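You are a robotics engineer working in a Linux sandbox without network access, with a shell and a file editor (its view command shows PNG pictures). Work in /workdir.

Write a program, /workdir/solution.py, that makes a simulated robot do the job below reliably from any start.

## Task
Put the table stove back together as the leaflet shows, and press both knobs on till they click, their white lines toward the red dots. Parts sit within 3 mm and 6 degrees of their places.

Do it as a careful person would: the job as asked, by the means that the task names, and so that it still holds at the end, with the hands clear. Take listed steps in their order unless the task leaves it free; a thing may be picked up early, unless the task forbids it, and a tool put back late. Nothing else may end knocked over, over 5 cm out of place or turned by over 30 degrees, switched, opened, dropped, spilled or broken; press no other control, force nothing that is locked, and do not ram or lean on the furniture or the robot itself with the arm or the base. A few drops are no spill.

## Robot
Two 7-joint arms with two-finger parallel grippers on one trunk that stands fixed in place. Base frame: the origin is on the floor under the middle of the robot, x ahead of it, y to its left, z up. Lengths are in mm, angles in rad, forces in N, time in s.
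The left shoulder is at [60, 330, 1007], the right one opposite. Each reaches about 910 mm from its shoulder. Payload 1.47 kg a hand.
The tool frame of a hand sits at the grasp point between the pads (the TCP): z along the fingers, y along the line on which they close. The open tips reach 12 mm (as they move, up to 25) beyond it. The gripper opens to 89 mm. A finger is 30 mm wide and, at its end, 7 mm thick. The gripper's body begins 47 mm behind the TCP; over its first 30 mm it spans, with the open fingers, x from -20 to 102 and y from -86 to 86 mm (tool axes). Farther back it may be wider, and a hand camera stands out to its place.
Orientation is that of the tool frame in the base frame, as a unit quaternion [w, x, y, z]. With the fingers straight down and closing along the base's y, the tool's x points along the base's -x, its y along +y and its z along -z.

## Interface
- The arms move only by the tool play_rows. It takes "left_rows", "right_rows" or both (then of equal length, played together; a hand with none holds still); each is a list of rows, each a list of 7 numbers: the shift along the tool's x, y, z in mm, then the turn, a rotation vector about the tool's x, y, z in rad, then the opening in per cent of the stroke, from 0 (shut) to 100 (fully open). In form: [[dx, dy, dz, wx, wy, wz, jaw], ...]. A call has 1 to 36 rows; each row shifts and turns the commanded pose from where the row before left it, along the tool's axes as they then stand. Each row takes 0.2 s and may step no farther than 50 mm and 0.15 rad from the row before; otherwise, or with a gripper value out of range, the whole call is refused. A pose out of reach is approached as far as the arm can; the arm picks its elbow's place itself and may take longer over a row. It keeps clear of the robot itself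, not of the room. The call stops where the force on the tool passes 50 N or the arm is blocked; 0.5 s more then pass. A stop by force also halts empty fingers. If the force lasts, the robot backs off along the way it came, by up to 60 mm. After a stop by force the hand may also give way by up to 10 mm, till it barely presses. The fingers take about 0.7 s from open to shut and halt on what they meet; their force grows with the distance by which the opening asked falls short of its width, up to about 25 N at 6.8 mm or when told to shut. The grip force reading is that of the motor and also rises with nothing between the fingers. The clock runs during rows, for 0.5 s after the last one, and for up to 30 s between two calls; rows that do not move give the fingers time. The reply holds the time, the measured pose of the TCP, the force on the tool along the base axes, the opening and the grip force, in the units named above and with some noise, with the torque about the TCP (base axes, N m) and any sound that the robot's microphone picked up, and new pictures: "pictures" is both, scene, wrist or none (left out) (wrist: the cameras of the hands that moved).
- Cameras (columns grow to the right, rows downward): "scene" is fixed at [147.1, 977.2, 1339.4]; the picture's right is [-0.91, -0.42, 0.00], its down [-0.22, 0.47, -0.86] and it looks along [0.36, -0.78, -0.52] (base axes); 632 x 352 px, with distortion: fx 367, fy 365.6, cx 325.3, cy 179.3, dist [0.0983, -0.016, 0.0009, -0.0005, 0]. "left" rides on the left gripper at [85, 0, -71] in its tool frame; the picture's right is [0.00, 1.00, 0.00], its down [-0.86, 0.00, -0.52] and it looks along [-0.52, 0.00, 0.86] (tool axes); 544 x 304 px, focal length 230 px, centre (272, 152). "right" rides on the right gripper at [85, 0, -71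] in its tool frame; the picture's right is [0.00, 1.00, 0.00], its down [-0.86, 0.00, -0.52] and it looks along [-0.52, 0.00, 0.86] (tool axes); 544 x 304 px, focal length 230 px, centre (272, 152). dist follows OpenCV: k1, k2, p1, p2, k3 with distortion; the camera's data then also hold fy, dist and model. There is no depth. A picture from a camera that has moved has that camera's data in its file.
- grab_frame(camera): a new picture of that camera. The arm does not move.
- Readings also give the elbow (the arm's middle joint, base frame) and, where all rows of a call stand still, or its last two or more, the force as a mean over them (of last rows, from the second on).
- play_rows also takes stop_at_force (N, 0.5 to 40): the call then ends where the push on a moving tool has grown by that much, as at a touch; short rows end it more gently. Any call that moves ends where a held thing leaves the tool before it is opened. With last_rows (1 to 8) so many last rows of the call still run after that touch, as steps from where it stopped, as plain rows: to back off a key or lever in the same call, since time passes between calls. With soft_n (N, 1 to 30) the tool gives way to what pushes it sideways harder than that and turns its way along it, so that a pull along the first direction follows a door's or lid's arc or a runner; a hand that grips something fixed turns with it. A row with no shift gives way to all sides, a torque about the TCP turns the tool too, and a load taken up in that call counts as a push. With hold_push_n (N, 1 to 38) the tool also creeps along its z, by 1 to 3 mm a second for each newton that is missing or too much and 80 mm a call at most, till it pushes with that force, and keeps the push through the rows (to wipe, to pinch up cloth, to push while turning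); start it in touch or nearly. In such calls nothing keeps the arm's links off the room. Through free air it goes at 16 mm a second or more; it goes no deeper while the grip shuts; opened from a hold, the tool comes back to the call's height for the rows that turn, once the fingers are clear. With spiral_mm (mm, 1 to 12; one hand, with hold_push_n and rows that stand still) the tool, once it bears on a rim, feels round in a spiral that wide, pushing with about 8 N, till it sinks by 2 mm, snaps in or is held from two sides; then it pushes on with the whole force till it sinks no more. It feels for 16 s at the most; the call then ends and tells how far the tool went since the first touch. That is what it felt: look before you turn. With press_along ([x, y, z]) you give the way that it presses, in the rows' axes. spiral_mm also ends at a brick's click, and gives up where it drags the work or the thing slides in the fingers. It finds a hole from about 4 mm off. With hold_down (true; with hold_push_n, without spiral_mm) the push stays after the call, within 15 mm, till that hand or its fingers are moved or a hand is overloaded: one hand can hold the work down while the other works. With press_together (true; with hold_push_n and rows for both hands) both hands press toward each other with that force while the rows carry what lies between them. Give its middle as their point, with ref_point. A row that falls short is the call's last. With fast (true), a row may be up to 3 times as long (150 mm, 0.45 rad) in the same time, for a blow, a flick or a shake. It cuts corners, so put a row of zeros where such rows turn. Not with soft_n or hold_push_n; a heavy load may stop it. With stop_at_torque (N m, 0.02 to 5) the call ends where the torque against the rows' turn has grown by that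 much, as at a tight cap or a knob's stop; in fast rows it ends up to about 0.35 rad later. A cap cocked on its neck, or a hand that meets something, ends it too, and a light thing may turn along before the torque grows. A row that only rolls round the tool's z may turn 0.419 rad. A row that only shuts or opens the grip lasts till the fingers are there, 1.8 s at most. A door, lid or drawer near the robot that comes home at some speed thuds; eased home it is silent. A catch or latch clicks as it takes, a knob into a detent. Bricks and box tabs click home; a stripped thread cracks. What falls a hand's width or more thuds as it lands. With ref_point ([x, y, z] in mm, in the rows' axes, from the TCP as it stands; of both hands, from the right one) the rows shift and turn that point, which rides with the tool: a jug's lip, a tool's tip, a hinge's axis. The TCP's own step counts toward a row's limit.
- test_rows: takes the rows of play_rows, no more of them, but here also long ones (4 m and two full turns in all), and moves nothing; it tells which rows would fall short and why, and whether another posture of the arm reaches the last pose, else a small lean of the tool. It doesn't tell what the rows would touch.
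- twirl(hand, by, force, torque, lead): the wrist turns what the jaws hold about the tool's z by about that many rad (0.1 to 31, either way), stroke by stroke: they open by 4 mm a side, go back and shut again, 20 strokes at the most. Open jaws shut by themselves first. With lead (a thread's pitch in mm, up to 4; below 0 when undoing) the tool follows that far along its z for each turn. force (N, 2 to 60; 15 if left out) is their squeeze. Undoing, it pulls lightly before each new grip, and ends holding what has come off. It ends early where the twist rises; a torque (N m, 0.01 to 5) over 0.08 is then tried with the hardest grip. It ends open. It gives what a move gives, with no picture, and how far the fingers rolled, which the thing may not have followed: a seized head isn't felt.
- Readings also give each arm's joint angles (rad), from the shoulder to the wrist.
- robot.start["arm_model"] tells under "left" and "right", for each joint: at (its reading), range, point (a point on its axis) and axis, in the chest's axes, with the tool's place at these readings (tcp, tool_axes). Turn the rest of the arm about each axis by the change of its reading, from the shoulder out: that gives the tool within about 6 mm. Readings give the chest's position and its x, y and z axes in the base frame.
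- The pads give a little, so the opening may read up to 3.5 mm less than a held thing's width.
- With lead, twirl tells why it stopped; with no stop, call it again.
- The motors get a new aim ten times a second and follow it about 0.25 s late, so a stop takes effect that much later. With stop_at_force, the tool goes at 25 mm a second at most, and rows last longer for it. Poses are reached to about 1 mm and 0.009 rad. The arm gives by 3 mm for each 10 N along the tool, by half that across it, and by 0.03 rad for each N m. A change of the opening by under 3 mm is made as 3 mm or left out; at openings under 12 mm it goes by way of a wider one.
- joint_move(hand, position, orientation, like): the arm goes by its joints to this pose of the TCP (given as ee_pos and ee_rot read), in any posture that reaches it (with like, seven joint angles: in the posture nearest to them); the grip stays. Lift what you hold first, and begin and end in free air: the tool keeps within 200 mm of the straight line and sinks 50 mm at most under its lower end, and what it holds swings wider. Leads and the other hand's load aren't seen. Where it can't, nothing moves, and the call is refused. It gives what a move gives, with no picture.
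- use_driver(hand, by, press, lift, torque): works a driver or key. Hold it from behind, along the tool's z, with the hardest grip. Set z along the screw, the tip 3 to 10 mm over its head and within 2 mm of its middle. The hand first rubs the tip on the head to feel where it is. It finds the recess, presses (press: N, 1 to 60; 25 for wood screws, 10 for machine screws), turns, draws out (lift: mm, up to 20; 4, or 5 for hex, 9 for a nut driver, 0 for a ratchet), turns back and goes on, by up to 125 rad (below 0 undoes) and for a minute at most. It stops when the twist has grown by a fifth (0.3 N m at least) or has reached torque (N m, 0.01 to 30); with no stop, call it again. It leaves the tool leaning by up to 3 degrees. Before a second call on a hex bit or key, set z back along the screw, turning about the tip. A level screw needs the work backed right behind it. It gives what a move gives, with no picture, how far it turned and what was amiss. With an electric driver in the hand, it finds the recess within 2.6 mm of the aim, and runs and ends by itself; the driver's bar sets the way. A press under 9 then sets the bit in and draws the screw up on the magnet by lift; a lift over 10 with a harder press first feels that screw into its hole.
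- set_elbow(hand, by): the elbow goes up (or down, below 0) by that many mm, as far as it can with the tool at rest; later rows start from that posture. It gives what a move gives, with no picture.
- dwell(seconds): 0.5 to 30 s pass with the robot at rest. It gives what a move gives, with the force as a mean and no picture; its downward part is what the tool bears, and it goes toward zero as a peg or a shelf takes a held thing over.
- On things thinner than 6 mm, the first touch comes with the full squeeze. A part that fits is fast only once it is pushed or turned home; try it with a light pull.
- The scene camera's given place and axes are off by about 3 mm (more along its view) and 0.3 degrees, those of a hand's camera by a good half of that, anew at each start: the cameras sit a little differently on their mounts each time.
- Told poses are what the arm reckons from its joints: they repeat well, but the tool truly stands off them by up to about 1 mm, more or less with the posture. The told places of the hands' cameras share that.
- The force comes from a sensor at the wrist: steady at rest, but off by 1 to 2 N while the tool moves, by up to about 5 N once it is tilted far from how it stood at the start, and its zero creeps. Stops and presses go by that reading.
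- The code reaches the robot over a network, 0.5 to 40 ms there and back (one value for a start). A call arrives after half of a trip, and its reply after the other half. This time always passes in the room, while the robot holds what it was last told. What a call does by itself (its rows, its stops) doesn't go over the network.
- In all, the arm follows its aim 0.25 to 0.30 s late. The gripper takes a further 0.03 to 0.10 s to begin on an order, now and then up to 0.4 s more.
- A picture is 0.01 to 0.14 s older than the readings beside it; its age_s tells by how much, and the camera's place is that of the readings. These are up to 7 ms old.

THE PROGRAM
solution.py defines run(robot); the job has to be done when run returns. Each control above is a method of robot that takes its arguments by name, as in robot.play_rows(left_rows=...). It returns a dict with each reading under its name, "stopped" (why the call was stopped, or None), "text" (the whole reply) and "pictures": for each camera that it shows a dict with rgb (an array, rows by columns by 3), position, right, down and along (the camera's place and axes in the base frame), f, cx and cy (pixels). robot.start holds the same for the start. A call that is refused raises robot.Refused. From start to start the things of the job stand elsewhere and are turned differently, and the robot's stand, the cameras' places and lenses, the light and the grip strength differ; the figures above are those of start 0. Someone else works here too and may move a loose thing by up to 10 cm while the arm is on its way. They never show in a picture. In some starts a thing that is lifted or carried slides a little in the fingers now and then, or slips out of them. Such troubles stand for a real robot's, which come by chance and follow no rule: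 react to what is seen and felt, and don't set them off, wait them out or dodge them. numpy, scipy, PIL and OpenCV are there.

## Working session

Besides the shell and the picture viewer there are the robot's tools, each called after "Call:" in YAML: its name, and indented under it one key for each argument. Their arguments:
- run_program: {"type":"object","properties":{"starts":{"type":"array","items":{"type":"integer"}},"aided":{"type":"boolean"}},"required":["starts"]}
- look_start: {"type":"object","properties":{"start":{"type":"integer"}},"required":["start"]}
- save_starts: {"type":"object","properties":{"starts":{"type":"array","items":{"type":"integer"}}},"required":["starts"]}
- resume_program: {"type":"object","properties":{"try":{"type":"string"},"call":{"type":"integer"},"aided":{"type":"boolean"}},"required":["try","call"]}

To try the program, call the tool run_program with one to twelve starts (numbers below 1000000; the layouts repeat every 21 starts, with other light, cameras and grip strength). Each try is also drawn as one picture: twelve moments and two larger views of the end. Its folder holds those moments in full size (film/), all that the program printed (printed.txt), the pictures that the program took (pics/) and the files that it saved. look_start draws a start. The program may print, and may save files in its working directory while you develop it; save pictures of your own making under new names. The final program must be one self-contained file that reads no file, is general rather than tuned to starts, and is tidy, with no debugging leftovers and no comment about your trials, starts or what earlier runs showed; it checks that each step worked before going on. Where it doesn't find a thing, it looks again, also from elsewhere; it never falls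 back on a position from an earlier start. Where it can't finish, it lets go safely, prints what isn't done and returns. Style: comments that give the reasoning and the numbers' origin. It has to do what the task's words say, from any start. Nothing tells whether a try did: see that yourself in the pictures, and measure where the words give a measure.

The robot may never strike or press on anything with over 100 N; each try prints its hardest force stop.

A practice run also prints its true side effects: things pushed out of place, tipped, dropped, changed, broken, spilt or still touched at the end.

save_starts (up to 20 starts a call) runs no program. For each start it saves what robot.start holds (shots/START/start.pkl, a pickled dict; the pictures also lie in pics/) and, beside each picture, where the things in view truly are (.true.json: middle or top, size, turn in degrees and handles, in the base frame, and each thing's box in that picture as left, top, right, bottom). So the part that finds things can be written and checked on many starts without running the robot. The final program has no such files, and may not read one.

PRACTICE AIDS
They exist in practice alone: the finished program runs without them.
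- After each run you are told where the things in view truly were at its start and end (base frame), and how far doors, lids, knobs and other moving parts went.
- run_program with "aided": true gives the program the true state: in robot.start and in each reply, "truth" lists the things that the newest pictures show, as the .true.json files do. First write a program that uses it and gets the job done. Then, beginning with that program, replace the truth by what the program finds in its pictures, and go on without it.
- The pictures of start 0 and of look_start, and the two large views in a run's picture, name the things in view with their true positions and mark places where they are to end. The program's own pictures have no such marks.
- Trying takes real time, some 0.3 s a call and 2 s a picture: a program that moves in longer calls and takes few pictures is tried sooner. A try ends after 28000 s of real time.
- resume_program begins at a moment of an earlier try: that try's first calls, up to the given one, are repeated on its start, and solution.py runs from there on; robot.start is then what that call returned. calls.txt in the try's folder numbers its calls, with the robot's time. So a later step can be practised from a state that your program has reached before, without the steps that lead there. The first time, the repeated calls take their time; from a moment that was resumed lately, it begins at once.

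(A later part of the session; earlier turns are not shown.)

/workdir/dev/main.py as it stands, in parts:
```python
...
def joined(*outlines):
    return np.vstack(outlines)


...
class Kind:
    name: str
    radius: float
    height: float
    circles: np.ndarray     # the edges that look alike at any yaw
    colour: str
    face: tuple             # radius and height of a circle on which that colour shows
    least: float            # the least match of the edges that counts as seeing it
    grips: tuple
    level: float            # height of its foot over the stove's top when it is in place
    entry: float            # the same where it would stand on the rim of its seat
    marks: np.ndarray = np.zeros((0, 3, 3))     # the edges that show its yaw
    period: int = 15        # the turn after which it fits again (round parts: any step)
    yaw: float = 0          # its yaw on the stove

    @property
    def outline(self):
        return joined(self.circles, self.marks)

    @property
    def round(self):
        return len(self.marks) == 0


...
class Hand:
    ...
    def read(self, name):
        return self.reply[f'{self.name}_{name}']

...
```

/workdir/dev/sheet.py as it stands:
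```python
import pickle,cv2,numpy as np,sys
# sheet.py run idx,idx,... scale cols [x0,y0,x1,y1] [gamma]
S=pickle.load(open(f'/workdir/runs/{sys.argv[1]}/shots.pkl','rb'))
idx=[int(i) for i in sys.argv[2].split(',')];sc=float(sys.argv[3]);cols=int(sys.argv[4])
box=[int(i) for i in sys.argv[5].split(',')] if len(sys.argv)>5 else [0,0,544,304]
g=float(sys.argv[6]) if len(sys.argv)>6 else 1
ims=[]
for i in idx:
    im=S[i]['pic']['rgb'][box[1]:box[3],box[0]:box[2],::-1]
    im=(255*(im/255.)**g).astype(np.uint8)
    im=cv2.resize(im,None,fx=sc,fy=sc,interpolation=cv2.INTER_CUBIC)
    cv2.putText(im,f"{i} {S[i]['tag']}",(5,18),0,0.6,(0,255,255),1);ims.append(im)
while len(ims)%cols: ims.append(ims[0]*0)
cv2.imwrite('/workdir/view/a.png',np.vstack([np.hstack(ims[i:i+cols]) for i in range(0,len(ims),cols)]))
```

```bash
        """The pads give by up to 3.5 mm."""
        return -3.5 <= self.read('gripper_width') - grip.width <= 2

    def look(self):
        """The camera sits a few mm off its nominal place, which is more than the parts' play.
        Whenever the fingers are wide open, their outline in the picture tells by how much."""
        shot = self.robot.grab_frame(camera=self.name)['pictures'][self.name]
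        p, axes, opening = self.p, self.axes, self.read('gripper_width')
        picture = Picture(shot, p + axes @ CAMERA)
        if opening > FULL_OPENING - 2:
            shift, match = picture.fit(finger_outline(opening), p, axes, [(slide(a), 9, 1) for a in axes.T])
            if match > 0.75:
                self.mount_errors.append(-shift)
        if self.mount_errors:
            picture.origin = picture.origin + axes @ np.median(self.mount_errors, axis=0)
        for side in (1, -1):
            picture.hide(p + (finger_hull(opening) * [1, side, 1]) @ axes.T)
            picture.hide(p + (np.array([(x, opening / 2 + y, tip(opening) - back) for x in (-14, 14)
                                        for back, y in ((38, 0), (38, 26), (70, 5), (70, 45))]) * [1, side, 1]) @ axes.T)
        return picture


# ----------------------------------------------------------------------------------- the job

HOVER = 45      # height of the close look over a grip: the fingers then clear all but a support
PLAY = 12       # the fingers open so much wider than the part


def gripping(grip, thing, turn, tilt):
    """The tool's pose for a grip on a thing. Leaning pads are moved along the part, so that it
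    is held near their lower corner, and are raised to keep that corner at the grip's height."""
    pose = Pose(thing.p, thing.yaw + turn, tilt)
    along_pad = -np.clip(tilt / 2, -10, 10)
    low = grip.low + (15 - abs(along_pad)) * abs(pose.axes[2, 0])
    return pose.moved(rot_z(pose.yaw) @ [-grip.out, 0, low] - pose.axes @ [along_pad, 0, tip(grip.width)])


@dataclass(frozen=True)
class Plan:
    cost: float
    hand: Hand
    grip: Grip
    tilt: float
    pick_turn: float    # the tool's yaw against the part's, where it is taken
    put_turn: float     # and against the yaw of its goal


class Job:
    def __init__(self, robot):
        self.hands = [Hand(robot, 'left'), Hand(robot, 'right')]
        self.stove, self.stove_yaw = None, None
        self.loose = []     # the parts known to stand on the table
        self.done = []      # the steps done
        self.vacant = []    # places on the table from which a part has been taken
        self.load = None    # while a part is in the hand: the plan, and the pose to put it back at

    # ---- what stands where

    def on_stove(self, points):
        return self.stove + points @ rot_z(self.stove_yaw).T

    def goal(self, step):
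        return Thing(step.kind, self.on_stove(step.place), self.stove_yaw + step.kind.yaw)

    def over_stove(self, points):
        """Level distance outside the stove's sides, below 0 inside."""
        local = ((points - self.stove) @ rot_z(self.stove_yaw))[..., :2]
        return (abs(local - STOVE_MIDDLE) - STOVE_HALF).max(-1)

    def clearance(self, points, but):
        """The least gap between the points and the stove or the parts, each taken as a drum."""
        drums = [(t.p, t.kind.radius, t.kind.height)
                 for t in self.loose + [self.goal(step) for step in self.done] if t is not but]
        drums += [(p, radius, PEG_HEIGHT) for place, radius in ((BURNER, 24), (SPINDLE, 4))
                  for p in self.on_stove(mirrored(place))]
        gaps = [np.maximum(self.over_stove(points), points[:, 2] - self.stove[2])]
        return np.min(gaps + [np.maximum(apart(points, p) - radius, points[:, 2] - p[2] - height)
                              for p, radius, height in drums])

    def free_height(self):
        """Whatever is higher than this passes over everything with 15 mm to spare."""
        return self.stove[2] + max([PEG_HEIGHT] + [s.kind.level + s.kind.height for s in self.done]) + 15

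    # ---- getting about

    def travel(self, hand, pose, hang=35):
        """Rise, cross and come down; hang is how far fingers or load reach below the TCP."""
        for other in self.hands:
            if other is not hand and apart(other.p, other.rest.p) > 20:
                self.travel(other, other.rest) if apart(hand.p, hand.rest.p) <= 20 else other.move(other.rest)
        z = self.free_height() + hang if self.stove is not None else -np.inf
        way = [hand.pose.at_least(z), pose.at_least(z), pose]
        near, far = sorted(way[:2], key=lambda end: end.p[0])
        if self.stove is not None and far.p[0] > self.on_stove(BURNER)[0] + 40:
            # The leaflet stands behind the stove: go round its corner.
            way.insert(1, replace(far, p=np.array([max(near.p[0], self.on_stove(BURNER)[0]), *far.p[1:]])))
        return hand.move(*way)

    def look_down(self, point, height, hand=None, yaw=0):
        """A picture straight down on a point, or from as near to above it as the arm reaches."""
        hand = hand or self.hands[int(point[1] < 0)]
        pose = Pose(point + height * Z, yaw, CAMERA_TILT)
        pose = pose.moved(-pose.axes @ CAMERA)
        while hand.slack(pose) < 20 and apart(pose.p, hand.shoulder) > 300:
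            pose = pose.moved(0.02 * (hand.shoulder - pose.p) * [1, 1, 0])
        if hand.opening:
            hand.opening = FULL_OPENING
        self.travel(hand, pose)
        return hand.look()

    # ---- finding things

    def find_stove(self, hand):
        """Look over the space before the robot from a little above its shoulders, then look at
        the stove from close by, with both burners in view for a long base line."""
        views = [(x, y * hand.side) for x in (570, 700, 450) for y in (100, 350, -100)]
        for x, y in views:
            stove = self.look_down(np.array([x, y, hand.shoulder[2]]), 150, hand).spot_stove()
            if stove:
                stove = self.look_down(stove[0] + rot_z(stove[1]) @ [20, 0, 0], 250, hand).spot_stove()
            if stove and hand.mount_errors:
                self.stove, self.stove_yaw = stove
                return
        raise Trouble('the stove was not found')

    def wanted(self, kind):
        return sum(step.kind is kind for step in STEPS if step not in self.done)

    def hide_stove(self, picture):
        corners = [(*(STOVE_MIDDLE + STOVE_HALF * signs), 0) for signs in itertools.product((1, -1), repeat=2)]
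        picture.hide(self.on_stove(np.array(corners)))

    def scan(self, point, height=330, yaw=0):
        """Look down on a point of the table and take note of all parts in view."""
        z = self.stove[2] - STOVE_HEIGHT
        picture = self.look_down(np.array([*point[:2], z]), height, yaw=yaw)
        self.hide_stove(picture)
        found = [(thing, sure) for kind in dict.fromkeys(step.kind for step in STEPS) if self.wanted(kind)
                 for thing, sure in picture.spot(kind, z) if picture.has_colours(thing)]
        fresh = []
        # A knob's disc would pass for a cap, so knobs have the first claim on a place.
        for thing, _ in sorted(found, key=lambda f: (f[0].kind is not KNOB, -f[1])):
            if all(apart(thing.p, t.p) > thing.kind.radius + t.kind.radius - 8 for t in fresh):
                fresh.append(thing)
                self.loose = [t for t in self.loose if apart(thing.p, t.p) > thing.kind.radius + t.kind.radius - 8]
                twins = [t for t in self.loose if t.kind is thing.kind]
                if len(twins) >= self.wanted(thing.kind):     # then one of them has been moved
                    stale = [t for t in twins if t not in fresh]
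                    if not stale:
                        continue
                    self.loose.remove(min(stale, key=lambda t: apart(t.p, thing.p)))
                self.loose.append(thing)

    def search(self, enough):
        """Scan the table round the stove until enough() holds; a second round looks from
        other places, since glare, fingers or the stove may hide a part from the first."""
        rounds = (((-130, 130), (-90, 420), (150, 400)), ((-170, 40), (-170, 330), (20, 330), (20, 600), (260, 450)))
        for views in rounds:
            for side, (x, y) in itertools.product((1, -1), views):
                if enough():
                    return
                self.scan(self.on_stove(np.array([x, y * side, 0])))

    def count(self, kind):
        return sum(t.kind is kind for t in self.loose)

    def choose(self, step):
        """Of two equal parts, the one on the side where it is to go."""
        self.search(lambda: self.count(step.kind) >= self.wanted(step.kind))
        if not self.count(step.kind):
            raise Trouble(f'no {step.kind.name} was found')
        return max((t for t in self.loose if t.kind is step.kind), key=lambda t: t.p[1] * step.side)

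    # ---- planning a grip

    def end_cost(self, hand, grip, thing, turn, tilt, but):
        """How awkward it is to hold a thing so: infinite where it cannot be done."""
        pose = gripping(grip, thing, turn, tilt)
        twist = abs(pose.yaw - hand.bearing(pose.p))
        slack = min(hand.slack(pose), hand.slack(pose.at_least(self.free_height() + 70)))
        if slack < 8 or twist > 160:    # the last joint turns a little farther than that
            return np.inf
        hull = hand_hull(min(grip.width + PLAY, FULL_OPENING))
        # The tips are meant to come close to what the part stands on.
        points = pose.p + hull @ pose.axes.T
        gap = self.clearance(points[points[:, 2] > thing.p[2] + grip.low + 5] if self.over_stove(thing.p) < 0 else points, but)
        if gap < 2:
            return np.inf
        # From the close look's pose, the stove should not hide any of the part.
        camera = pose.up(HOVER).p + pose.axes @ CAMERA
        rim = thing.p + circle(thing.kind.radius, thing.kind.face[1])[:, 0]
        rise = (self.stove[2] - rim[0, 2]) / (camera[2] - rim[0, 2])
        hidden = np.mean(self.over_stove(rim + rise * (camera - rim)) < 0) if rise > 0 else 0
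        return twist / 15 + max(0, 25 - slack) + 4 * max(0, 10 - gap) + 60 * hidden

    def plan(self, thing, goal):
        """The least awkward way to take a thing to its goal with one grip, or None. The tilt is
        the same at both ends, which keeps the part upright; it serves to gain reach."""
        kind, plans = thing.kind, []
        for hand, grip, tilt in itertools.product(self.hands, kind.grips, range(-15, 46, 5)):
            if plans and abs(tilt) + grip.cost > min(plan.cost for plan in plans):
                continue
            picks, puts = ({turn: self.end_cost(hand, grip, end, turn, tilt, thing)
                            for turn in range(-540, 541, grip.every)
                            if abs(end.yaw + turn - hand.bearing(end.p)) < 175} for end in (thing, goal))
            plans += [Plan(abs(tilt) + grip.cost + picks[a] + puts[b], hand, grip, tilt, a, b)
                      for a, b in itertools.product(picks, puts)
                      if (a - b) % kind.period == 0 and picks[a] + puts[b] < np.inf]
            plans = sorted(plans, key=lambda plan: plan.cost)[:1]
        return plans[0] if plans else None

    # ---- handling a part

    def pick(self, thing, plan):
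        """Take a part. Returns the place of its foot in the tool frame, or None if it was not
        where it had been seen; what is known of the table is then brought up to date."""
        hand, grip = plan.hand, plan.grip
        hand.opening = min(grip.width + PLAY, FULL_OPENING)
        self.travel(hand, gripping(grip, thing, plan.pick_turn, plan.tilt).up(HOVER))
        self.loose.remove(thing)
        seen = self.recognise(hand, thing, 9)
        if seen and apart(seen.p, thing.p) > 5:
            self.loose.append(seen)
            return None
        if seen:
            pose = gripping(grip, seen, plan.pick_turn, plan.tilt)
            blocked = hand.move(pose.up(HOVER - 10), pose, step=5, stop_at_force=4)
            still = not blocked and self.recognise(hand, seen, 6, lenience=0.7)
            if still and apart(still.p, seen.p) < 2.5:
                hand.set_opening(0)
                if hand.holds(grip):
                    self.load = plan, pose
                    return (seen.p - hand.p) @ hand.axes * [1, 0, 1]    # the fingers centre it
                hand.set_opening(grip.width + PLAY)
        self.scan(thing.p, 280)
        return None

    def recognise(self, hand, thing, reach, lenience=1):
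        picture = hand.look()
        if self.over_stove(thing.p) > 0:
            self.hide_stove(picture)
        seen, sure = picture.settle(thing, reach, 8)
        return seen if sure >= lenience and (thing.kind is not KNOB or picture.has_line(seen)) else None

    def peek(self, plan, step, foot):
        """Carry the part to where the camera sees both it and its seat. Returns the goal as it
        is seen from there and the foot's place in the hand, or None if the part is lost."""
        hand, kind = plan.hand, step.kind
        for attempt in range(3):
            goal = self.goal(step)
            pose = gripping(plan.grip, goal, plan.put_turn, plan.tilt)
            hang = -(pose.axes @ foot)[2]
            if kind is not SUPPORT:     # which can be seen through
                # Put the seat in the middle of the strip of picture that the load leaves free.
                angle, distance = np.radians(6 if kind is DISH else 16), 190 if kind is DISH else 140
                sight = CAMERA + (distance + 15 * attempt) * np.array([-np.sin(angle), 0, np.cos(angle)])
                pose = replace(pose, p=goal.p + (kind.entry - kind.level) * Z - pose.axes @ sight)
            self.travel(hand, pose.at_least(self.free_height() + hang), hang)
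            if not hand.holds(plan.grip):
                return None
            picture = hand.look()
            seat = np.array([*goal.p[:2], self.stove[2]])
            shift, match = picture.fit(step.seat, seat, rot_z(self.stove_yaw), [(slide(X), 6, 1), (slide(Y), 6, 1)])
            if match > 0.55:
                upright = rot_z(hand.pose.yaw - plan.put_turn)
                (sunk,), match = picture.fit(kind.outline, hand.p + hand.axes @ foot, upright, [(slide(-Z), 12, 0.5)], 0.3)
                if sunk > 1 and match > 0.5 * kind.least:
                    foot = foot - sunk * hand.axes[2]
                return replace(goal, p=goal.p + [*shift, 0]), foot
            self.find_stove(hand)
        raise Trouble(f'the seat for the {step.name} was not seen')

    def lower(self, plan, goal, foot, rim):
        """Lower the part till it bears, from a little over a rim that is so much higher than the
        goal. Returns how far its foot then is above the goal."""
        hand = plan.hand
        pose = Pose(goal.p, goal.yaw + plan.put_turn, plan.tilt)
        pose = pose.moved(-pose.axes @ foot)
        if not self.travel(hand, pose.up(rim + 8), -(pose.axes @ foot)[2]):
            hand.move(pose.up(rim + 6), pose.up(-4), step=2, stop_at_force=5)
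        return hand.p[2] - pose.p[2]

    def let_go(self, plan):
        plan.hand.set_opening(plan.grip.width + PLAY)
        self.load = None
        plan.hand.move(plan.hand.pose.up(HOVER), step=15)

    def place(self, plan, step, foot):
        """Bring the part in hand to its seat and let go. Returns its goal, or None if lost."""
        hand, rim = plan.hand, step.kind.entry - step.kind.level
        for attempt in range(4):
            aim = self.peek(plan, step, foot)
            if not aim:
                return None
            goal, foot = aim
            height = self.lower(plan, goal, foot, rim)
            if not hand.holds(plan.grip):
                return None
            if height > rim - 2.5 and attempt:
                before = hand.p[2]
                hand.play([[0] * 6] * 2, hold_push_n=8, spiral_mm=4, press_along=(-hand.axes[2]).tolist())
                height += hand.p[2] - before
            if height <= rim - 2.5:
                self.let_go(plan)
                return goal
        raise Trouble(f'the {step.name} does not go into its seat')

    def press(self, hand, knob):
        """Press a knob home with the shut finger tips; its catch takes at about 20 N."""
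        pose = hand.pose
        corner = [-14 * np.sign(round(pose.tilt / 5)), 0, tip(0)]
        pose = replace(pose, p=knob.p + KNOB.height * Z - pose.axes @ corner)
        hand.set_opening(0)
        hand.sounds = ''
        for force in (28, 38):
            hand.move(pose.up(8), step=10)
            hand.move(pose.up(-25), step=1.5, stop_at_force=force)
            hand.move(pose.up(25), step=10)
            if 'snap' in hand.sounds or 'click' in hand.sounds:
                return
        raise Trouble('a knob does not click')

    def do(self, step):
        for _ in range(8):
            thing = self.choose(step)
            plan = self.plan(thing, self.goal(step))
            if not plan:
                raise Trouble(f'no grip takes the {step.name} to its place')
            foot = self.pick(thing, plan)
            if foot is None:
                continue
            hand = plan.hand
            goal = self.place(plan, step, foot)
            if not goal:
                print(f'The {step.name} slipped out of the fingers.')
                self.load = None
                hand.set_opening(plan.grip.width + PLAY)
                self.scan(hand.p, 280)
                continue
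            seen = self.recognise(hand, goal, 9)
            if not seen:
                raise Trouble(f'the {step.name} is not seen in its place')
            if apart(seen.p, goal.p) > 2.2 or abs(seen.yaw - goal.yaw) > 4:
                self.loose.append(seen)
                continue
            if step.kind is KNOB:
                self.press(hand, seen)
                hand.opening = PLAY
            self.done.append(step)
            return
        raise Trouble(f'the {step.name} could not be put in place')

    def assemble(self):
        for hand in self.hands:
            hand.move(hand.rest)
        for hand in self.hands:
            self.find_stove(hand)
        self.search(lambda: len(self.loose) == len(STEPS))
        for step in STEPS:
            self.do(step)

    def stand_clear(self):
        if self.load:
            plan, pose = self.load
            self.travel(plan.hand, pose.up(20), 65)
            plan.hand.move(pose.up(-3), step=2, stop_at_force=5)
            self.let_go(plan)
        for hand in self.hands:
            self.travel(hand, hand.rest)


def run(robot):
    job = Job(robot)
    try:
        job.assemble()
        print('The stove is together, and both knobs have clicked.')
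    except (Trouble, robot.Refused) as trouble:
        print(f'Stopped: {trouble}. Not done:', ', '.join(s.name for s in STEPS if s not in job.done))
    job.stand_clear()
E
cat > dev/harness.py <<'E'

# ======================= development harness =======================
import pickle, builtins, sys, traceback, time as _time
np.set_printoptions(precision=1, suppress=True, linewidth=200)
_LOG = open('log.txt', 'w'); _SHOTS = []; _ST = dict(truth=[], t=0, n=0)
def log(*a): builtins.print(f"[{_ST['n']:3d} {_ST['t']:5.0f}]", *a, file=_LOG, flush=True)
def print(*a): log('PRINT', *a); builtins.print(*a)
def _true(kind, near):
    nm = 'stove knob' if kind.name == 'knob' else kind.name
    T = [t for t in _ST['truth'] if t['name'] == nm]
    if not T: return None
    t = min(T, key=lambda t: np.linalg.norm(np.array(t['centre']) - near))
    return np.array(t['centre']) - [0, 0, kind.height / 2], t['yaw'] + (90 if kind is KNOB else 45), t['tilt']
def _err(th):
    t = _true(th.kind, th.p)
    if not t: return 'no truth'
    return f"err {th.p - t[0]}" + ('' if th.kind.round else f" yaw {wrap(th.yaw - t[1], th.kind.period):.1f}") + (f' TILT {t[2]}' if t[2] else '')
class _Proxy:
    def __init__(s, r): s._r = r; s.start = r.start; s.Refused = r.Refused
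    def __getattr__(s, name):
        f = getattr(s._r, name)
        def call(**k):
            r = f(**k); _ST['n'] += 1; _ST['t'] = r.get('time', _ST['t'])
            if 'truth' in r: _ST['truth'] = r['truth']
            _ST['reply'] = r
            t = [l for l in r['text'].split('\n') if not l.startswith(('left_', 'right_', 'time', 'chest')) and 'allow a turn' not in l and 'as was asked' not in l]
            if t and name != 'grab_frame' and not ('stop_at_force' in k and len(t) == 1 and 'grew' in t[0]): log('   !', name, [l[:170] for l in t])
            return r
        return call
def _wrap(cls, name, after):
    f = getattr(cls, name)
    def g(self, *a, **k):
        r = f(self, *a, **k); after(self, r, *a, **k); return r
    setattr(cls, name, g)
def _looked(h, pic):
    tag = sys._getframe(2).f_code.co_name; up = sys._getframe(3).f_code.co_name
    if up == 'g': up = sys._getframe(4).f_code.co_name
    r = _ST['reply']
    _SHOTS.append(dict(tag=f"{up}.{tag} {_ST.get('step','')}", hand=h.name, pic=r['pictures'][h.name], truth=r.get('truth', []), p=h.p, R=h.axes, width=h.read('gripper_width'),
                       mount=h.axes.T @ (pic.origin - h.p) - CAMERA, time=_ST['t'], call=_ST['n'], stove=(_ST['job'].stove, _ST['job'].stove_yaw)))
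_wrap(Hand, 'look', _looked)
def _fitted(p, r, *a, **k): _ST.setdefault('fits', []).append(round(r[1], 2)); _ST['last'] = r
_wrap(Picture, 'fit', _fitted)
_wrap(Job, 'find_stove', lambda j, r, h: log('stove', j.stove, round(j.stove_yaw, 2), 'mount', np.median(h.mount_errors, 0), [t['centre'] for t in _ST['truth'] if t['name'] == 'table stove']))
_wrap(Job, 'scan', lambda j, r, p, *a, **k: log(f'scan #{len(_SHOTS)-1}', p[:2].round(), len(j.loose), [(t.kind.name, t.p, _err(t)) for t in j.loose if (_true(t.kind, t.p) and apart(_true(t.kind, t.p)[0], t.p) > 4 and not (t.kind in (DISH, KNOB, SUPPORT) and apart(_true(t.kind, t.p)[0], t.p) > 300))]))
_wrap(Job, 'plan', lambda j, r, t, g: log('plan', t.kind.name, t.p, r and f"{r.hand.name} cost {r.cost:.0f} w {r.grip.width} out {r.grip.out} tilt {r.tilt} yaw {t.yaw + r.pick_turn:.0f}>{g.yaw + r.put_turn:.0f}"))
_wrap(Job, 'recognise', lambda j, r, h, t, *a, **k: log(f'  see #{len(_SHOTS)-1}', 'match', _ST['fits'][-1], 'shift', _ST['last'][0], _err(r) if r else 'NOT SEEN ' + _err(t)))
def _peeked(j, r, plan, step, foot):
    h = plan.hand; t = _true(step.kind, h.p)
    if not r: return log('  peek LOST', t)
    d = (t[0] - h.p) @ h.axes - foot if t else 0 * Z
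    log(f'  peek #{len(_SHOTS)-1}', _ST['fits'][-2:], 'seat', r[0].p - j.goal(step).p, 'sunk', _ST['last'][0], 'w', h.read('gripper_width'), 'true slide', d, 'tilt', t and t[2], 'SLID' if np.linalg.norm(d) > 1.8 else '')
_wrap(Job, 'peek', _peeked)
_wrap(Job, 'lower', lambda j, r, plan, *a: log('  lower', round(r, 1), plan.hand.read('ft_force')))
_do = Job.do
def _do2(j, step): _ST['step'] = step.name; _do(j, step)
Job.do = _do2
_init = Job.__init__
def _init2(j, r): _init(j, r); _ST['job'] = j
Job.__init__ = _init2
_run = run
def run(robot):
    t0 = _time.process_time()
    try: _run(_Proxy(robot))
    except Exception: log(traceback.format_exc()); raise
    finally: log('cpu', _time.process_time() - t0); pickle.dump(_SHOTS, open('shots.pkl', 'wb'))
E
cat > dev/build.sh <<'E'
#!/bin/sh
cd /workdir; if [ "$1" = clean ]; then cp dev/main.py solution.py; else cat dev/main.py dev/harness.py > solution.py; fi; python -m py_compile solution.py
E
chmod +x dev/build.sh; dev/build.sh
cat > dev/t8.py <<'E'
import sys,pickle,time;sys.path.insert(0,'/workdir/dev')
import main as M, numpy as np, ds
for run in ds.RUNS:
    for s in ds.load(run):
        if s['tag'] in('first','cal'):
            pic=M.Picture(s['pic'],s['p']+s['R']@(M.CAMERA+s['mount']));r=pic.spot_stove();t,_=ds.truth(s,'table stove')
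            print(run,s['tag'],r and (r[0]-[t[0]-64.3,t[1],812],round(r[1],2)))
E
python dev/t8.py | head -40
```

```text
Traceback (most recent call last):
  File "/workdir/dev/t8.py", line 2, in <module>
    import main as M, numpy as np, ds
  File "/workdir/dev/main.py", line 125, in <module>
    @dataclass(frozen=True, eq=False)
     ~~~~~~~~~^^^^^^^^^^^^^^^^^^^^^^^
ValueError: mutable default <class 'numpy.ndarray'> for field marks is not allowed: use default_factory
```

```bash
cd /workdir && python - <<'E'
s=open('dev/main.py').read()
s=s.replace("marks: np.ndarray = np.zeros((0, 3, 3))     # the edges that show its yaw","marks: np.ndarray = None    # the edges that show its yaw")
s=s.replace("        return joined(self.circles, self.marks)\n","        return self.circles if self.round else joined(self.circles, self.marks)\n").replace("return len(self.marks) == 0","return self.marks is None")
open('dev/main.py','w').write(s)
E
dev/build.sh; python dev/t8.py | awk 'NR%3==1 || /None/'
```

```text
009_start0 first (array([ 0.1 ,  1.36, -0.39]), np.float64(0.13))
009_start0 cal (array([0.09, 1.19, 0.69]), np.float64(0.05))
009_start0 cal (array([-0.49,  0.04, -0.26]), np.float64(0.08))
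009_start0 cal (array([-0.49,  0.19, -0.28]), np.float64(-0.06))
011_start1 cal (array([ 0.24, -0.29, -0.29]), np.float64(0.03))
011_start1 first (array([1.84, 0.38, 0.97]), np.float64(-0.17))
011_start1 cal (array([ 1.24, -0.19,  0.44]), np.float64(-0.15))
011_start2 cal (array([-0.3 ,  0.56,  0.1 ]), np.float64(0.19))
011_start2 cal (array([-0.24,  0.19,  0.16]), np.float64(0.22))
011_start2 cal (array([-0.8 , -0.1 , -0.51]), np.float64(0.02))
011_start3 first (array([ 0.5 , -0.12,  0.15]), np.float64(-0.01))
011_start3 cal (array([ 0.86, -0.29,  0.33]), np.float64(0.0))
011_start3 cal (array([ 0.8 , -0.12,  0.42]), np.float64(-0.27))
011_start3 cal (array([ 0.96, -0.18,  0.36]), np.float64(-0.28))
011_start4 cal (array([ 0.15, -1.27,  1.33]), np.float64(-0.32))
011_start4 first (array([-0.29, -0.62, -0.61]), np.float64(-0.06))
011_start4 cal (array([ 0.38,  0.45, -0.38]), np.float64(-0.11))
011_start6 cal (array([ 0.3 , -0.73, -0.36]), np.float64(0.05))
011_start6 cal (array([ 0.1 , -0.37, -0.46]), np.float64(0.1))
011_start6 cal (array([ 0.22,  0.13, -1.23]), np.float64(-0.14))
011_start10 first (array([ 0.34,  0.27, -0.22]), np.float64(-0.01))
011_start10 cal (array([-0.08, -0.04, -0.32]), np.float64(0.05))
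011_start10 cal (array([ 0.56, -0.3 ,  0.05]), np.float64(-0.05))
011_start10 cal (array([ 0.1 , -0.39, -0.12]), np.float64(-0.12))
```

Call:
run_program:
  starts: [1,4]
  aided: true

```text
start 1: the program ran to its end; ended at 441 s after 207 calls; force stops 0; side effects: none; picture: runs/014_start1/film.png
truly, at the start (base frame, mm): drip dish middle [532.0, 384.0, 746.0], turned 39.0 degrees; large burner cup middle [500.0, 146.0, 752.0], turned -82.0 degrees; large burner ring middle [493.0, 45.0, 748.0], turned -89.0 degrees; large burner cap middle [513.0, -155.0, 748.0], turned 156.0 degrees; pan support middle [740.0, 417.0, 769.0], turned 158.0 degrees; drip dish middle [524.0, -468.0, 746.0], turned -96.0 degrees; small burner cup middle [521.0, -83.0, 752.0], turned -90.0 degrees; small burner ring middle [514.0, -244.0, 748.0], turned -98.0 degrees; small burner cap middle [500.0, -21.0, 748.0], turned -68.0 degrees; pan support middle [781.0, -483.0, 769.0], turned -138.0 degrees; stove knob middle [609.0, 226.0, 752.0], turned 111.0 degrees; stove knob middle [477.0, -321.0, 752.0], turned 79.0 degrees; table stove middle [701.0, -50.0, 783.0], turned -90.0 degrees
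truly, at the end (base frame, mm): drip dish middle [712.0, 78.0, 818.0], turned 24.0 degrees; large burner cup middle [712.0, 78.0, 826.0], turned -68.0 degrees; large burner ring middle [712.0, 78.0, 840.0], turned -59.0 degrees; large burner cap middle [712.0, 78.0, 849.0], turned -174.0 degrees; pan support middle [712.0, 79.0, 841.0], turned 90.0 degrees; drip dish middle [713.0, -178.0, 818.0], turned -66.0 degrees; pan support middle [713.0, -178.0, 841.0], turned -90.0 degrees; stove knob middle [610.0, -14.0, 826.0], turned -91.0 degrees
The stove is together, and both knobs have clicked.

start 4: the program ran to its end; ended at 313 s after 154 calls; force stops 0; side effects: none; picture: runs/014_start4/film.png
truly, at the start (base frame, mm): drip dish middle [591.0, 287.0, 746.0], turned 42.0 degrees; large burner cup middle [485.0, 104.0, 752.0], turned 115.0 degrees; large burner ring middle [514.0, -50.0, 748.0], turned -88.0 degrees; large burner cap middle [507.0, -300.0, 748.0], turned 13.0 degrees; pan support middle [805.0, 255.0, 769.0], turned -149.0 degrees; drip dish middle [585.0, -544.0, 746.0], turned -83.0 degrees; small burner cup middle [510.0, -186.0, 752.0], turned -82.0 degrees; small burner ring middle [493.0, -385.0, 748.0], turned 115.0 degrees; small burner cap middle [531.0, -128.0, 748.0], turned -93.0 degrees; pan support middle [809.0, -533.0, 769.0], turned -56.0 degrees; stove knob middle [568.0, 128.0, 752.0], turned -85.0 degrees; stove knob middle [664.0, -428.0, 752.0], turned 79.0 degrees; table stove middle [701.0, -150.0, 783.0], turned -90.0 degrees
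truly, at the end (base frame, mm): drip dish middle [712.0, -23.0, 818.0], turned 9.0 degrees; large burner cup middle [712.0, -22.0, 826.0], turned 113.0 degrees; large burner ring middle [712.0, -22.0, 840.0], turned -88.0 degrees; large burner cap middle [712.0, -21.0, 849.0], turned 43.0 degrees; pan support middle [805.0, 255.0, 769.0], turned -149.0 degrees; drip dish middle [712.0, -278.0, 818.0], turned -69.0 degrees; small burner cup middle [713.0, -278.0, 826.0], turned -112.0 degrees; small burner ring middle [713.0, -279.0, 840.0], turned 114.0 degrees; small burner cap middle [531.0, -128.0, 748.0], turned -93.0 degrees; pan support middle [809.0, -533.0, 769.0], turned -56.0 degrees; stove knob middle [568.0, 128.0, 752.0], turned -85.0 degrees; stove knob middle [664.0, -428.0, 752.0], turned 79.0 degrees
Stopped: the small burner cap on the right could not be put in place. Not done: small burner cap on the right, pan support on the left, pan support on the right, knob on the left, knob on the right
```

```bash
cd /workdir && cut -c1-260 runs/014_start1/log.txt; tail -42 runs/014_start4/log.txt | cut -c1-220
```

```text
[  6    18] stove [636.7 -50.4 811.9] -0.03 mount [ 1.4  1.7 -1.3] [[701.0, -50.0, 783.0]]
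[ 11    30] stove [637.9 -50.  812.7] -0.15 mount [0.6 1.7 2.2] [[701.0, -50.0, 783.0]]
[ 14    38] scan #4 [508.  80.] 8 []
[ 16    46] scan #5 [549. 370.] 9 []
[ 18    53] scan #6 [789. 350.] 9 []
[ 21    64] scan #7 [ 508. -180.] 11 []
[ 23    71] scan #8 [ 547. -470.] 11 []
[ 25    78] scan #9 [ 787. -450.] 12 []
[ 25    78] plan drip dish [532.  383.8 740.7] left cost 13 w 55 out 0 tilt 5 yaw 0>-15
[ 28    89]   see #10 match 0.88 shift [ 0.2 -0.2] err [ 0.2 -0.4  1.2]
[ 30    92]   see #11 match 0.85 shift [0.1 0.2] err [ 0.2 -0.2  1.2]
[ 33    97]   peek #12 [0.88, 0.79] seat [-1.3 -0.7  0. ] sunk [0.9] w 54.8 true slide [ 0.7 -0.2  1. ] tilt 0 
[ 35   103]   lower 0.0 [0.2, 0.7, 3.7]
[ 38   106]   see #13 match 0.91 shift [0.2 0.6] err [ 0.1 -0.3  1.2]
[ 38   106] plan drip dish [ 525.3 -467.3  740.7] right cost 2 w 55 out 0 tilt 0 yaw -15>15
[ 41   114]   see #14 match 0.91 shift [-0.7 -0.5] err [0.6 0.2 1.2]
[ 43   117]   see #15 match 0.82 shift [-0.   0.2] err [0.6 0.4 1.2]
[ 46   123]   peek #16 [0.8, 0.77] seat [0.2 0.2 0. ] sunk [-0.1] w 54.8 true slide [-0.6 -0.3  0.8] tilt 0 
[ 48   128]   lower 0.1 [-0.4, -0.1, 0.5]
[ 51   131]   see #17 match 0.91 shift [0.4 0.2] err [0.2 0.3 1.2]
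[ 51   131] plan large burner cup [501.6 146.6 740.7] left cost 15 w 56 out 0 tilt 5 yaw -30>-15
[ 54   139]   see #18 match 0.92 shift [-1.8 -1.1] err [-0.1 -0.5  0.7]
[ 56   142]   see #19 match 0.88 shift [ 0.4 -0.3] err [ 0.3 -0.8  0.7]
[ 59   147]   peek #20 [0.9, 0.66] seat [-1.  -0.7  0. ] sunk [0.4] w 55.2 true slide [ 0.1 -0.9  0. ] tilt 1 
[ 61   152]   lower 0.2 [0.1, 0.1, 0.7]
[ 64   154]   see #21 match 0.88 shift [0.5 0.3] err [ 0.8 -0.6  0.7]
[ 64   154] plan small burner cup [522.5 -82.8 740.7] right cost 7 w 44 out 0 tilt 5 yaw 30>15
[ 67   164]   see #22 match 0.91 shift [-0.5  0.3] err [1.  0.5 0.7]
[ 69   167]   see #23 match 0.89 shift [-0.1 -0.1] err [0.9 0.4 0.7]
[ 72   172]   peek #24 [0.91, 0.68] seat [0.1 0.2 0. ] sunk [-0.5] w 44.0 true slide [-1.   0.7  0.4] tilt 1 
[ 74   177]   lower 0.0 [0.3, 0.0, 1.0]
[ 77   179]   see #25 match 0.92 shift [-0.5  0.4] err [1.1 0.4 0.7]
[ 77   179] plan large burner ring [494.8  46.2 740.7] left cost 6 w 58 out 0 tilt 5 yaw -45>-15
[ 80   189]   see #26 match 0.97 shift [-1.4 -1.3] err [ 0.4 -0.   0.7]
[ 82   191]   see #27 match 0.89 shift [-0.2 -0.2] err [ 0.2 -0.2  0.7]
[ 85   196]   peek #28 [0.87, 0.84] seat [-0.7 -0.3  0. ] sunk [-0.1] w 56.4 true slide [-0.1 -0.9  0.7] tilt 0 
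[ 87   200]   lower 0.0 [-0.3, -0.1, -1.1]
[ 90   203]   see #29 match 0.95 shift [-0.4  0.4] err [ 0.1 -0.1  0.7]
[ 90   203] plan small burner ring [ 515.5 -243.3  740.7] right cost 0 w 46 out 0 tilt 0 yaw 15>15
[ 93   211]   see #30 match 0.97 shift [-1.2  0. ] err [0.2 0.7 0.7]
[ 95   214]   see #31 match 0.81 shift [ 0.2 -0.3] err [0.4 0.4 0.7]
[ 98   219]   peek #32 [0.91, 0.81] seat [0.  0.5 0. ] sunk [0.2] w 45.6 true slide [-0.4  0.5  0.9] tilt 0 
[100   223]   lower 0.1 [-0.3, -0.1, 0.5]
[103   226]   see #33 match 0.97 shift [0.9 0.8] err [0.5 0.1 0.7]
[103   226] plan large burner cap [ 514.8 -154.7  740.7] left cost 7 w 44 out 0 tilt 5 yaw -45>-15
[106   236]   see #34 match 0.08 shift [-7.8 11. ] NOT SEEN err [  0.8 -59.7   0.7]
[109   246] scan #35 [ 515. -155.] 6 []
[109   246] plan large burner cap [515.2 -91.5 740.7] left cost 8 w 44 out 0 tilt 5 yaw -45>-15
[112   257]   see #36 match 0.86 shift [-1.2 -1. ] err [ 0.1 -0.5  0.7]
[114   260]   see #37 match 0.74 shift [ 0.  -0.1] err [ 0.1 -0.6  0.7]
[117   265]   peek #38 [0.88, 0.7] seat [-1.1 -0.3  0. ] sunk [-0.1] w 42.8 true slide [-0.8 -0.6  0.5] tilt 1 
[119   270]   lower 0.1 [0.3, 0.3, 0.6]
[122   272]   see #39 match 0.95 shift [-0.  -0.1] err [ 0.1 -0.6  0.7]
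[122   272] plan small burner cap [501.1 -20.5 740.7] right cost 0 w 32 out 0 tilt 0 yaw 30>15
[125   282]   see #40 match 0.9 shift [-0.7  0.3] err [0.4 0.8 0.7]
[127   285]   see #41 match 0.7 shift [-0.2 -0.1] err [0.2 0.7 0.7]
[130   290]   peek #42 [0.89, 0.8] seat [0.7 0.7 0. ] sunk [-0.5] w 30.8 true slide [-0.5 -0.1  0.8] tilt 0 
[132   295]   lower -0.1 [0.0, 0.1, 0.3]
[135   297]   see #43 match 0.97 shift [ 0.6 -0.4] err [0.9 0.1 0.7]
[135   297] plan pan support [740.1 416.5 740.7] left cost 3 w 5 out 46 tilt 0 yaw 23>-45
[138   306]   see #44 match 0.72 shift [ 0.2  0.8 -0.1] err [0.2 0.2 0.7] yaw 0.1
[140   309]   see #45 match 0.67 shift [0.2 0.2 0.1] err [0.5 0.4 0.7] yaw 0.2
[143   314]   peek #46 [0.87, 0.66] seat [-1.1  0.2  0. ] sunk [-0.2] w 4.8 true slide [-1.3  0.3  0.8] tilt 0 
[145   318]   lower 0.4 [0.3, 0.0, 0.5]
[148   321]   see #47 match 0.73 shift [-0.1 -0.1 -0.3] err [ 0.  -1.1  0.7] yaw -0.4
[148   321] plan pan support [ 781.7 -482.8  740.7] right cost 9 w 5 out 46 tilt 5 yaw -3>45
[151   330]   see #48 match 0.75 shift [ 0.3 -0.2 -0. ] err [ 1.  -0.   0.7] yaw -0.2
[153   333]   see #49 match 0.73 shift [-0.3 -0.   0. ] err [ 0.7 -0.   0.7] yaw -0.1
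[156   338]   peek #50 [0.87, 0.72] seat [0.9 0.8 0. ] sunk [0.5] w 4.8 true slide [-0.8  0.8  0.5] tilt 0 
[158   342]   lower 0.1 [-1.1, -0.3, 1.0]
[161   345]   see #51 match 0.73 shift [ 0.7 -0.3 -0.3] err [1.1 0.3 0.7] yaw -0.4
[161   345] plan knob [610.  225.9 740.7] left cost 37 w 36 out 0 tilt 0 yaw 94>-105
[164   354]   see #52 match 0.72 shift [-0.2  0.6  2.1] err [0.8 0.5 0.7] yaw 0.1
[166   357]   see #53 match 0.66 shift [-0.2  0.5  0.7] err [0.6 1.  0.7] yaw 0.8
[169   366]   peek #54 [0.93, 0.56] seat [-0.9 -0.2  0. ] sunk [-0.] w 36.0 true slide [-0.8 -0.3  0.9] tilt 0 
[171   370]   lower 8.5 [-0.3, -1.0, -0.5]
[173   372]   peek #55 [0.92, 0.54] seat [-1.2 -0.2  0. ] sunk [-0.] w 36.0 true slide [-0.7 -0.1  0.8] tilt 0 
[175   377]   lower 0.3 [0.2, 0.0, 1.0]
[178   380]   see #56 match 0.75 shift [ 0.3 -0.2 -0.7] err [ 0.1 -0.3  0.7] yaw 0.2
[181   386]    ! play_rows ['heard: snap']
[182   388] plan knob [ 478.3 -320.6  740.7] right cost 17 w 13 out 0 tilt 0 yaw -13>180
[185   396]   see #57 match 0.76 shift [0.  0.2 2.9] err [1.3 0.6 0.7] yaw 1.3
[187   399]   see #58 match 0.66 shift [-0.3 -0.7 -3.6] err [ 1.1 -0.1  0.7] yaw -2.2
[190   408]   peek #59 [0.94, 0.56] seat [-0.9  0.2  0. ] sunk [-0.7] w 13.2 true slide [-0.2 -0.5  0.6] tilt 0 
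[192   412]   lower 9.3 [-0.5, 0.5, 0.1]
[194   414]   peek #60 [0.94, 0.57] seat [-1.1  0.1  0. ] sunk [-0.4] w 13.2 true slide [-0.3 -0.   0.7] tilt 0 
[196   418]   lower 9.1 [-0.6, 0.1, 0.0]
[197   421]    ! play_rows ['the right tool went since the first touch: [-0.3, -0.5, -8.8]', 'stopped in row 2 (right hand): it sank and bears again, or is held from two sides; the commanded pose is now the measured one']
[200   423]   see #61 match 0.71 shift [ 0.4  0.4 -0.6] err [0.  0.6 0.7] yaw -0.7
[203   430]    ! play_rows ['heard: snap']
[204   431] PRINT The stove is together, and both knobs have clicked.
[207   441] cpu 31.677969523
[ 88   199]   peek #30 [0.84, 0.82] seat [0.5 0.8 0. ] sunk [-1.2] w 58.0 true slide [-0.8  0.1 -1.2] tilt 0 
[ 90   203]   lower -0.1 [0.2, 0.0, -1.4]
[ 93   206]   see #31 match 0.88 shift [-0.2  0.1] err [ 0.5  0.2 -0.5]
[ 93   206] plan small burner ring [ 493.8 -384.8  739.5] right cost 1 w 46 out 0 tilt 0 yaw 0>-0
[ 95   210]   see #32 match 0.97 shift [-0.5  0.4] err [ 0.2  0.6 -0.5]
[ 97   213]   see #33 match 0.78 shift [-0.2 -0.1] err [-0.   0.6 -0.5]
[100   218]   peek #34 [0.91, 0.79] seat [1.2 1.  0. ] sunk [-0.7] w 45.6 true slide [-0.1  0.3 -1. ] tilt 0 
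[102   223]   lower -0.3 [0.6, 0.3, 0.1]
[105   225]   see #35 match 0.97 shift [ 0.2 -0.9] err [ 0.   0.3 -0.5]
[105   225] plan large burner cap [ 507.7 -300.7  739.5] right cost 19 w 44 out 0 tilt 10 yaw 0>30
[107   229]   see #36 match 0.88 shift [-0.6  0.6] err [ 0.1 -0.1 -0.5]
[109   232]   see #37 match 0.62 shift [ 0.3 -0.1] err [ 0.5 -0.1 -0.5]
[112   237]   peek #38 [0.82, 0.74] seat [0.2 1.9 0. ] sunk [-0.3] w 42.4 true slide [-0.1  0.4 -0.8] tilt 1 
[114   242]   lower 0.0 [0.0, -0.3, 0.8]
[117   244]   see #39 match 0.94 shift [-0.4 -0.1] err [-0.1  0.2 -0.5]
[117   244] plan small burner cap [ 531.4 -128.4  739.5] right cost 1 w 32 out 0 tilt 0 yaw 15>-0
[119   248]   see #40 match 0.59 shift [-0.2  0.5] NOT SEEN err [ 0.4 -0.4 -0.5]
[121   250] scan #41 [ 531. -128.] 5 []
[121   250] plan small burner cap [ 531.1 -128.2  739.5] right cost 1 w 32 out 0 tilt 0 yaw 15>-0
[123   255]   see #42 match 0.59 shift [0.1 0.6] NOT SEEN err [ 0.1 -0.2 -0.5]
[125   258] scan #43 [ 531. -128.] 5 []
[125   258] plan small burner cap [ 530.8 -128.1  739.5] right cost 1 w 32 out 0 tilt 0 yaw 15>-0
[127   262]   see #44 match 0.6 shift [ 0.5 -0. ] NOT SEEN err [-0.2 -0.1 -0.5]
[129   265] scan #45 [ 531. -128.] 5 []
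[129   265] plan small burner cap [ 531.2 -127.9  739.5] right cost 1 w 32 out 0 tilt 0 yaw 15>-0
[131   269]   see #46 match 0.59 shift [0.5 0. ] NOT SEEN err [ 0.2  0.1 -0.5]
[133   272] scan #47 [ 531. -128.] 5 []
[133   272] plan small burner cap [ 530.9 -127.9  739.5] right cost 1 w 32 out 0 tilt 0 yaw 15>-0
[135   277]   see #48 match 0.57 shift [0.2 0.2] NOT SEEN err [-0.1  0.1 -0.5]
[137   280] scan #49 [ 531. -128.] 5 []
[137   280] plan small burner cap [ 531.  -128.1  739.5] right cost 1 w 32 out 0 tilt 0 yaw 15>-0
[139   284]   see #50 match 0.59 shift [0.2 0.3] NOT SEEN err [-0.  -0.1 -0.5]
[141   287] scan #51 [ 531. -128.] 5 []
[141   287] plan small burner cap [ 530.5 -127.6  739.5] right cost 1 w 32 out 0 tilt 0 yaw 15>-0
[143   291]   see #52 match 0.58 shift [ 0.8 -0.4] NOT SEEN err [-0.5  0.4 -0.5]
[145   294] scan #53 [ 531. -128.] 5 []
[145   294] plan small burner cap [ 531.2 -128.2  739.5] right cost 1 w 32 out 0 tilt 0 yaw 15>-0
[147   298]   see #54 match 0.63 shift [-0.3  0. ] err [-0.1 -0.2 -0.5]
[149   302]   see #55 match 0 shift [-6. -6.] NOT SEEN err [-0.1 -0.2 -0.5]
[151   305] scan #56 [ 531. -128.] 5 []
[151   305] PRINT Stopped: the small burner cap on the right could not be put in place. Not done: small burner cap on the right, pan support on the left, pan support on the right, knob on the left, knob on the right
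[154   313] cpu 45.663184503
```

```bash
cd /workdir && python dev/sheet.py 014_start4 40,54,55,41 1.5 2 0,0,544,304 0.7
```

```text
(no output)
```

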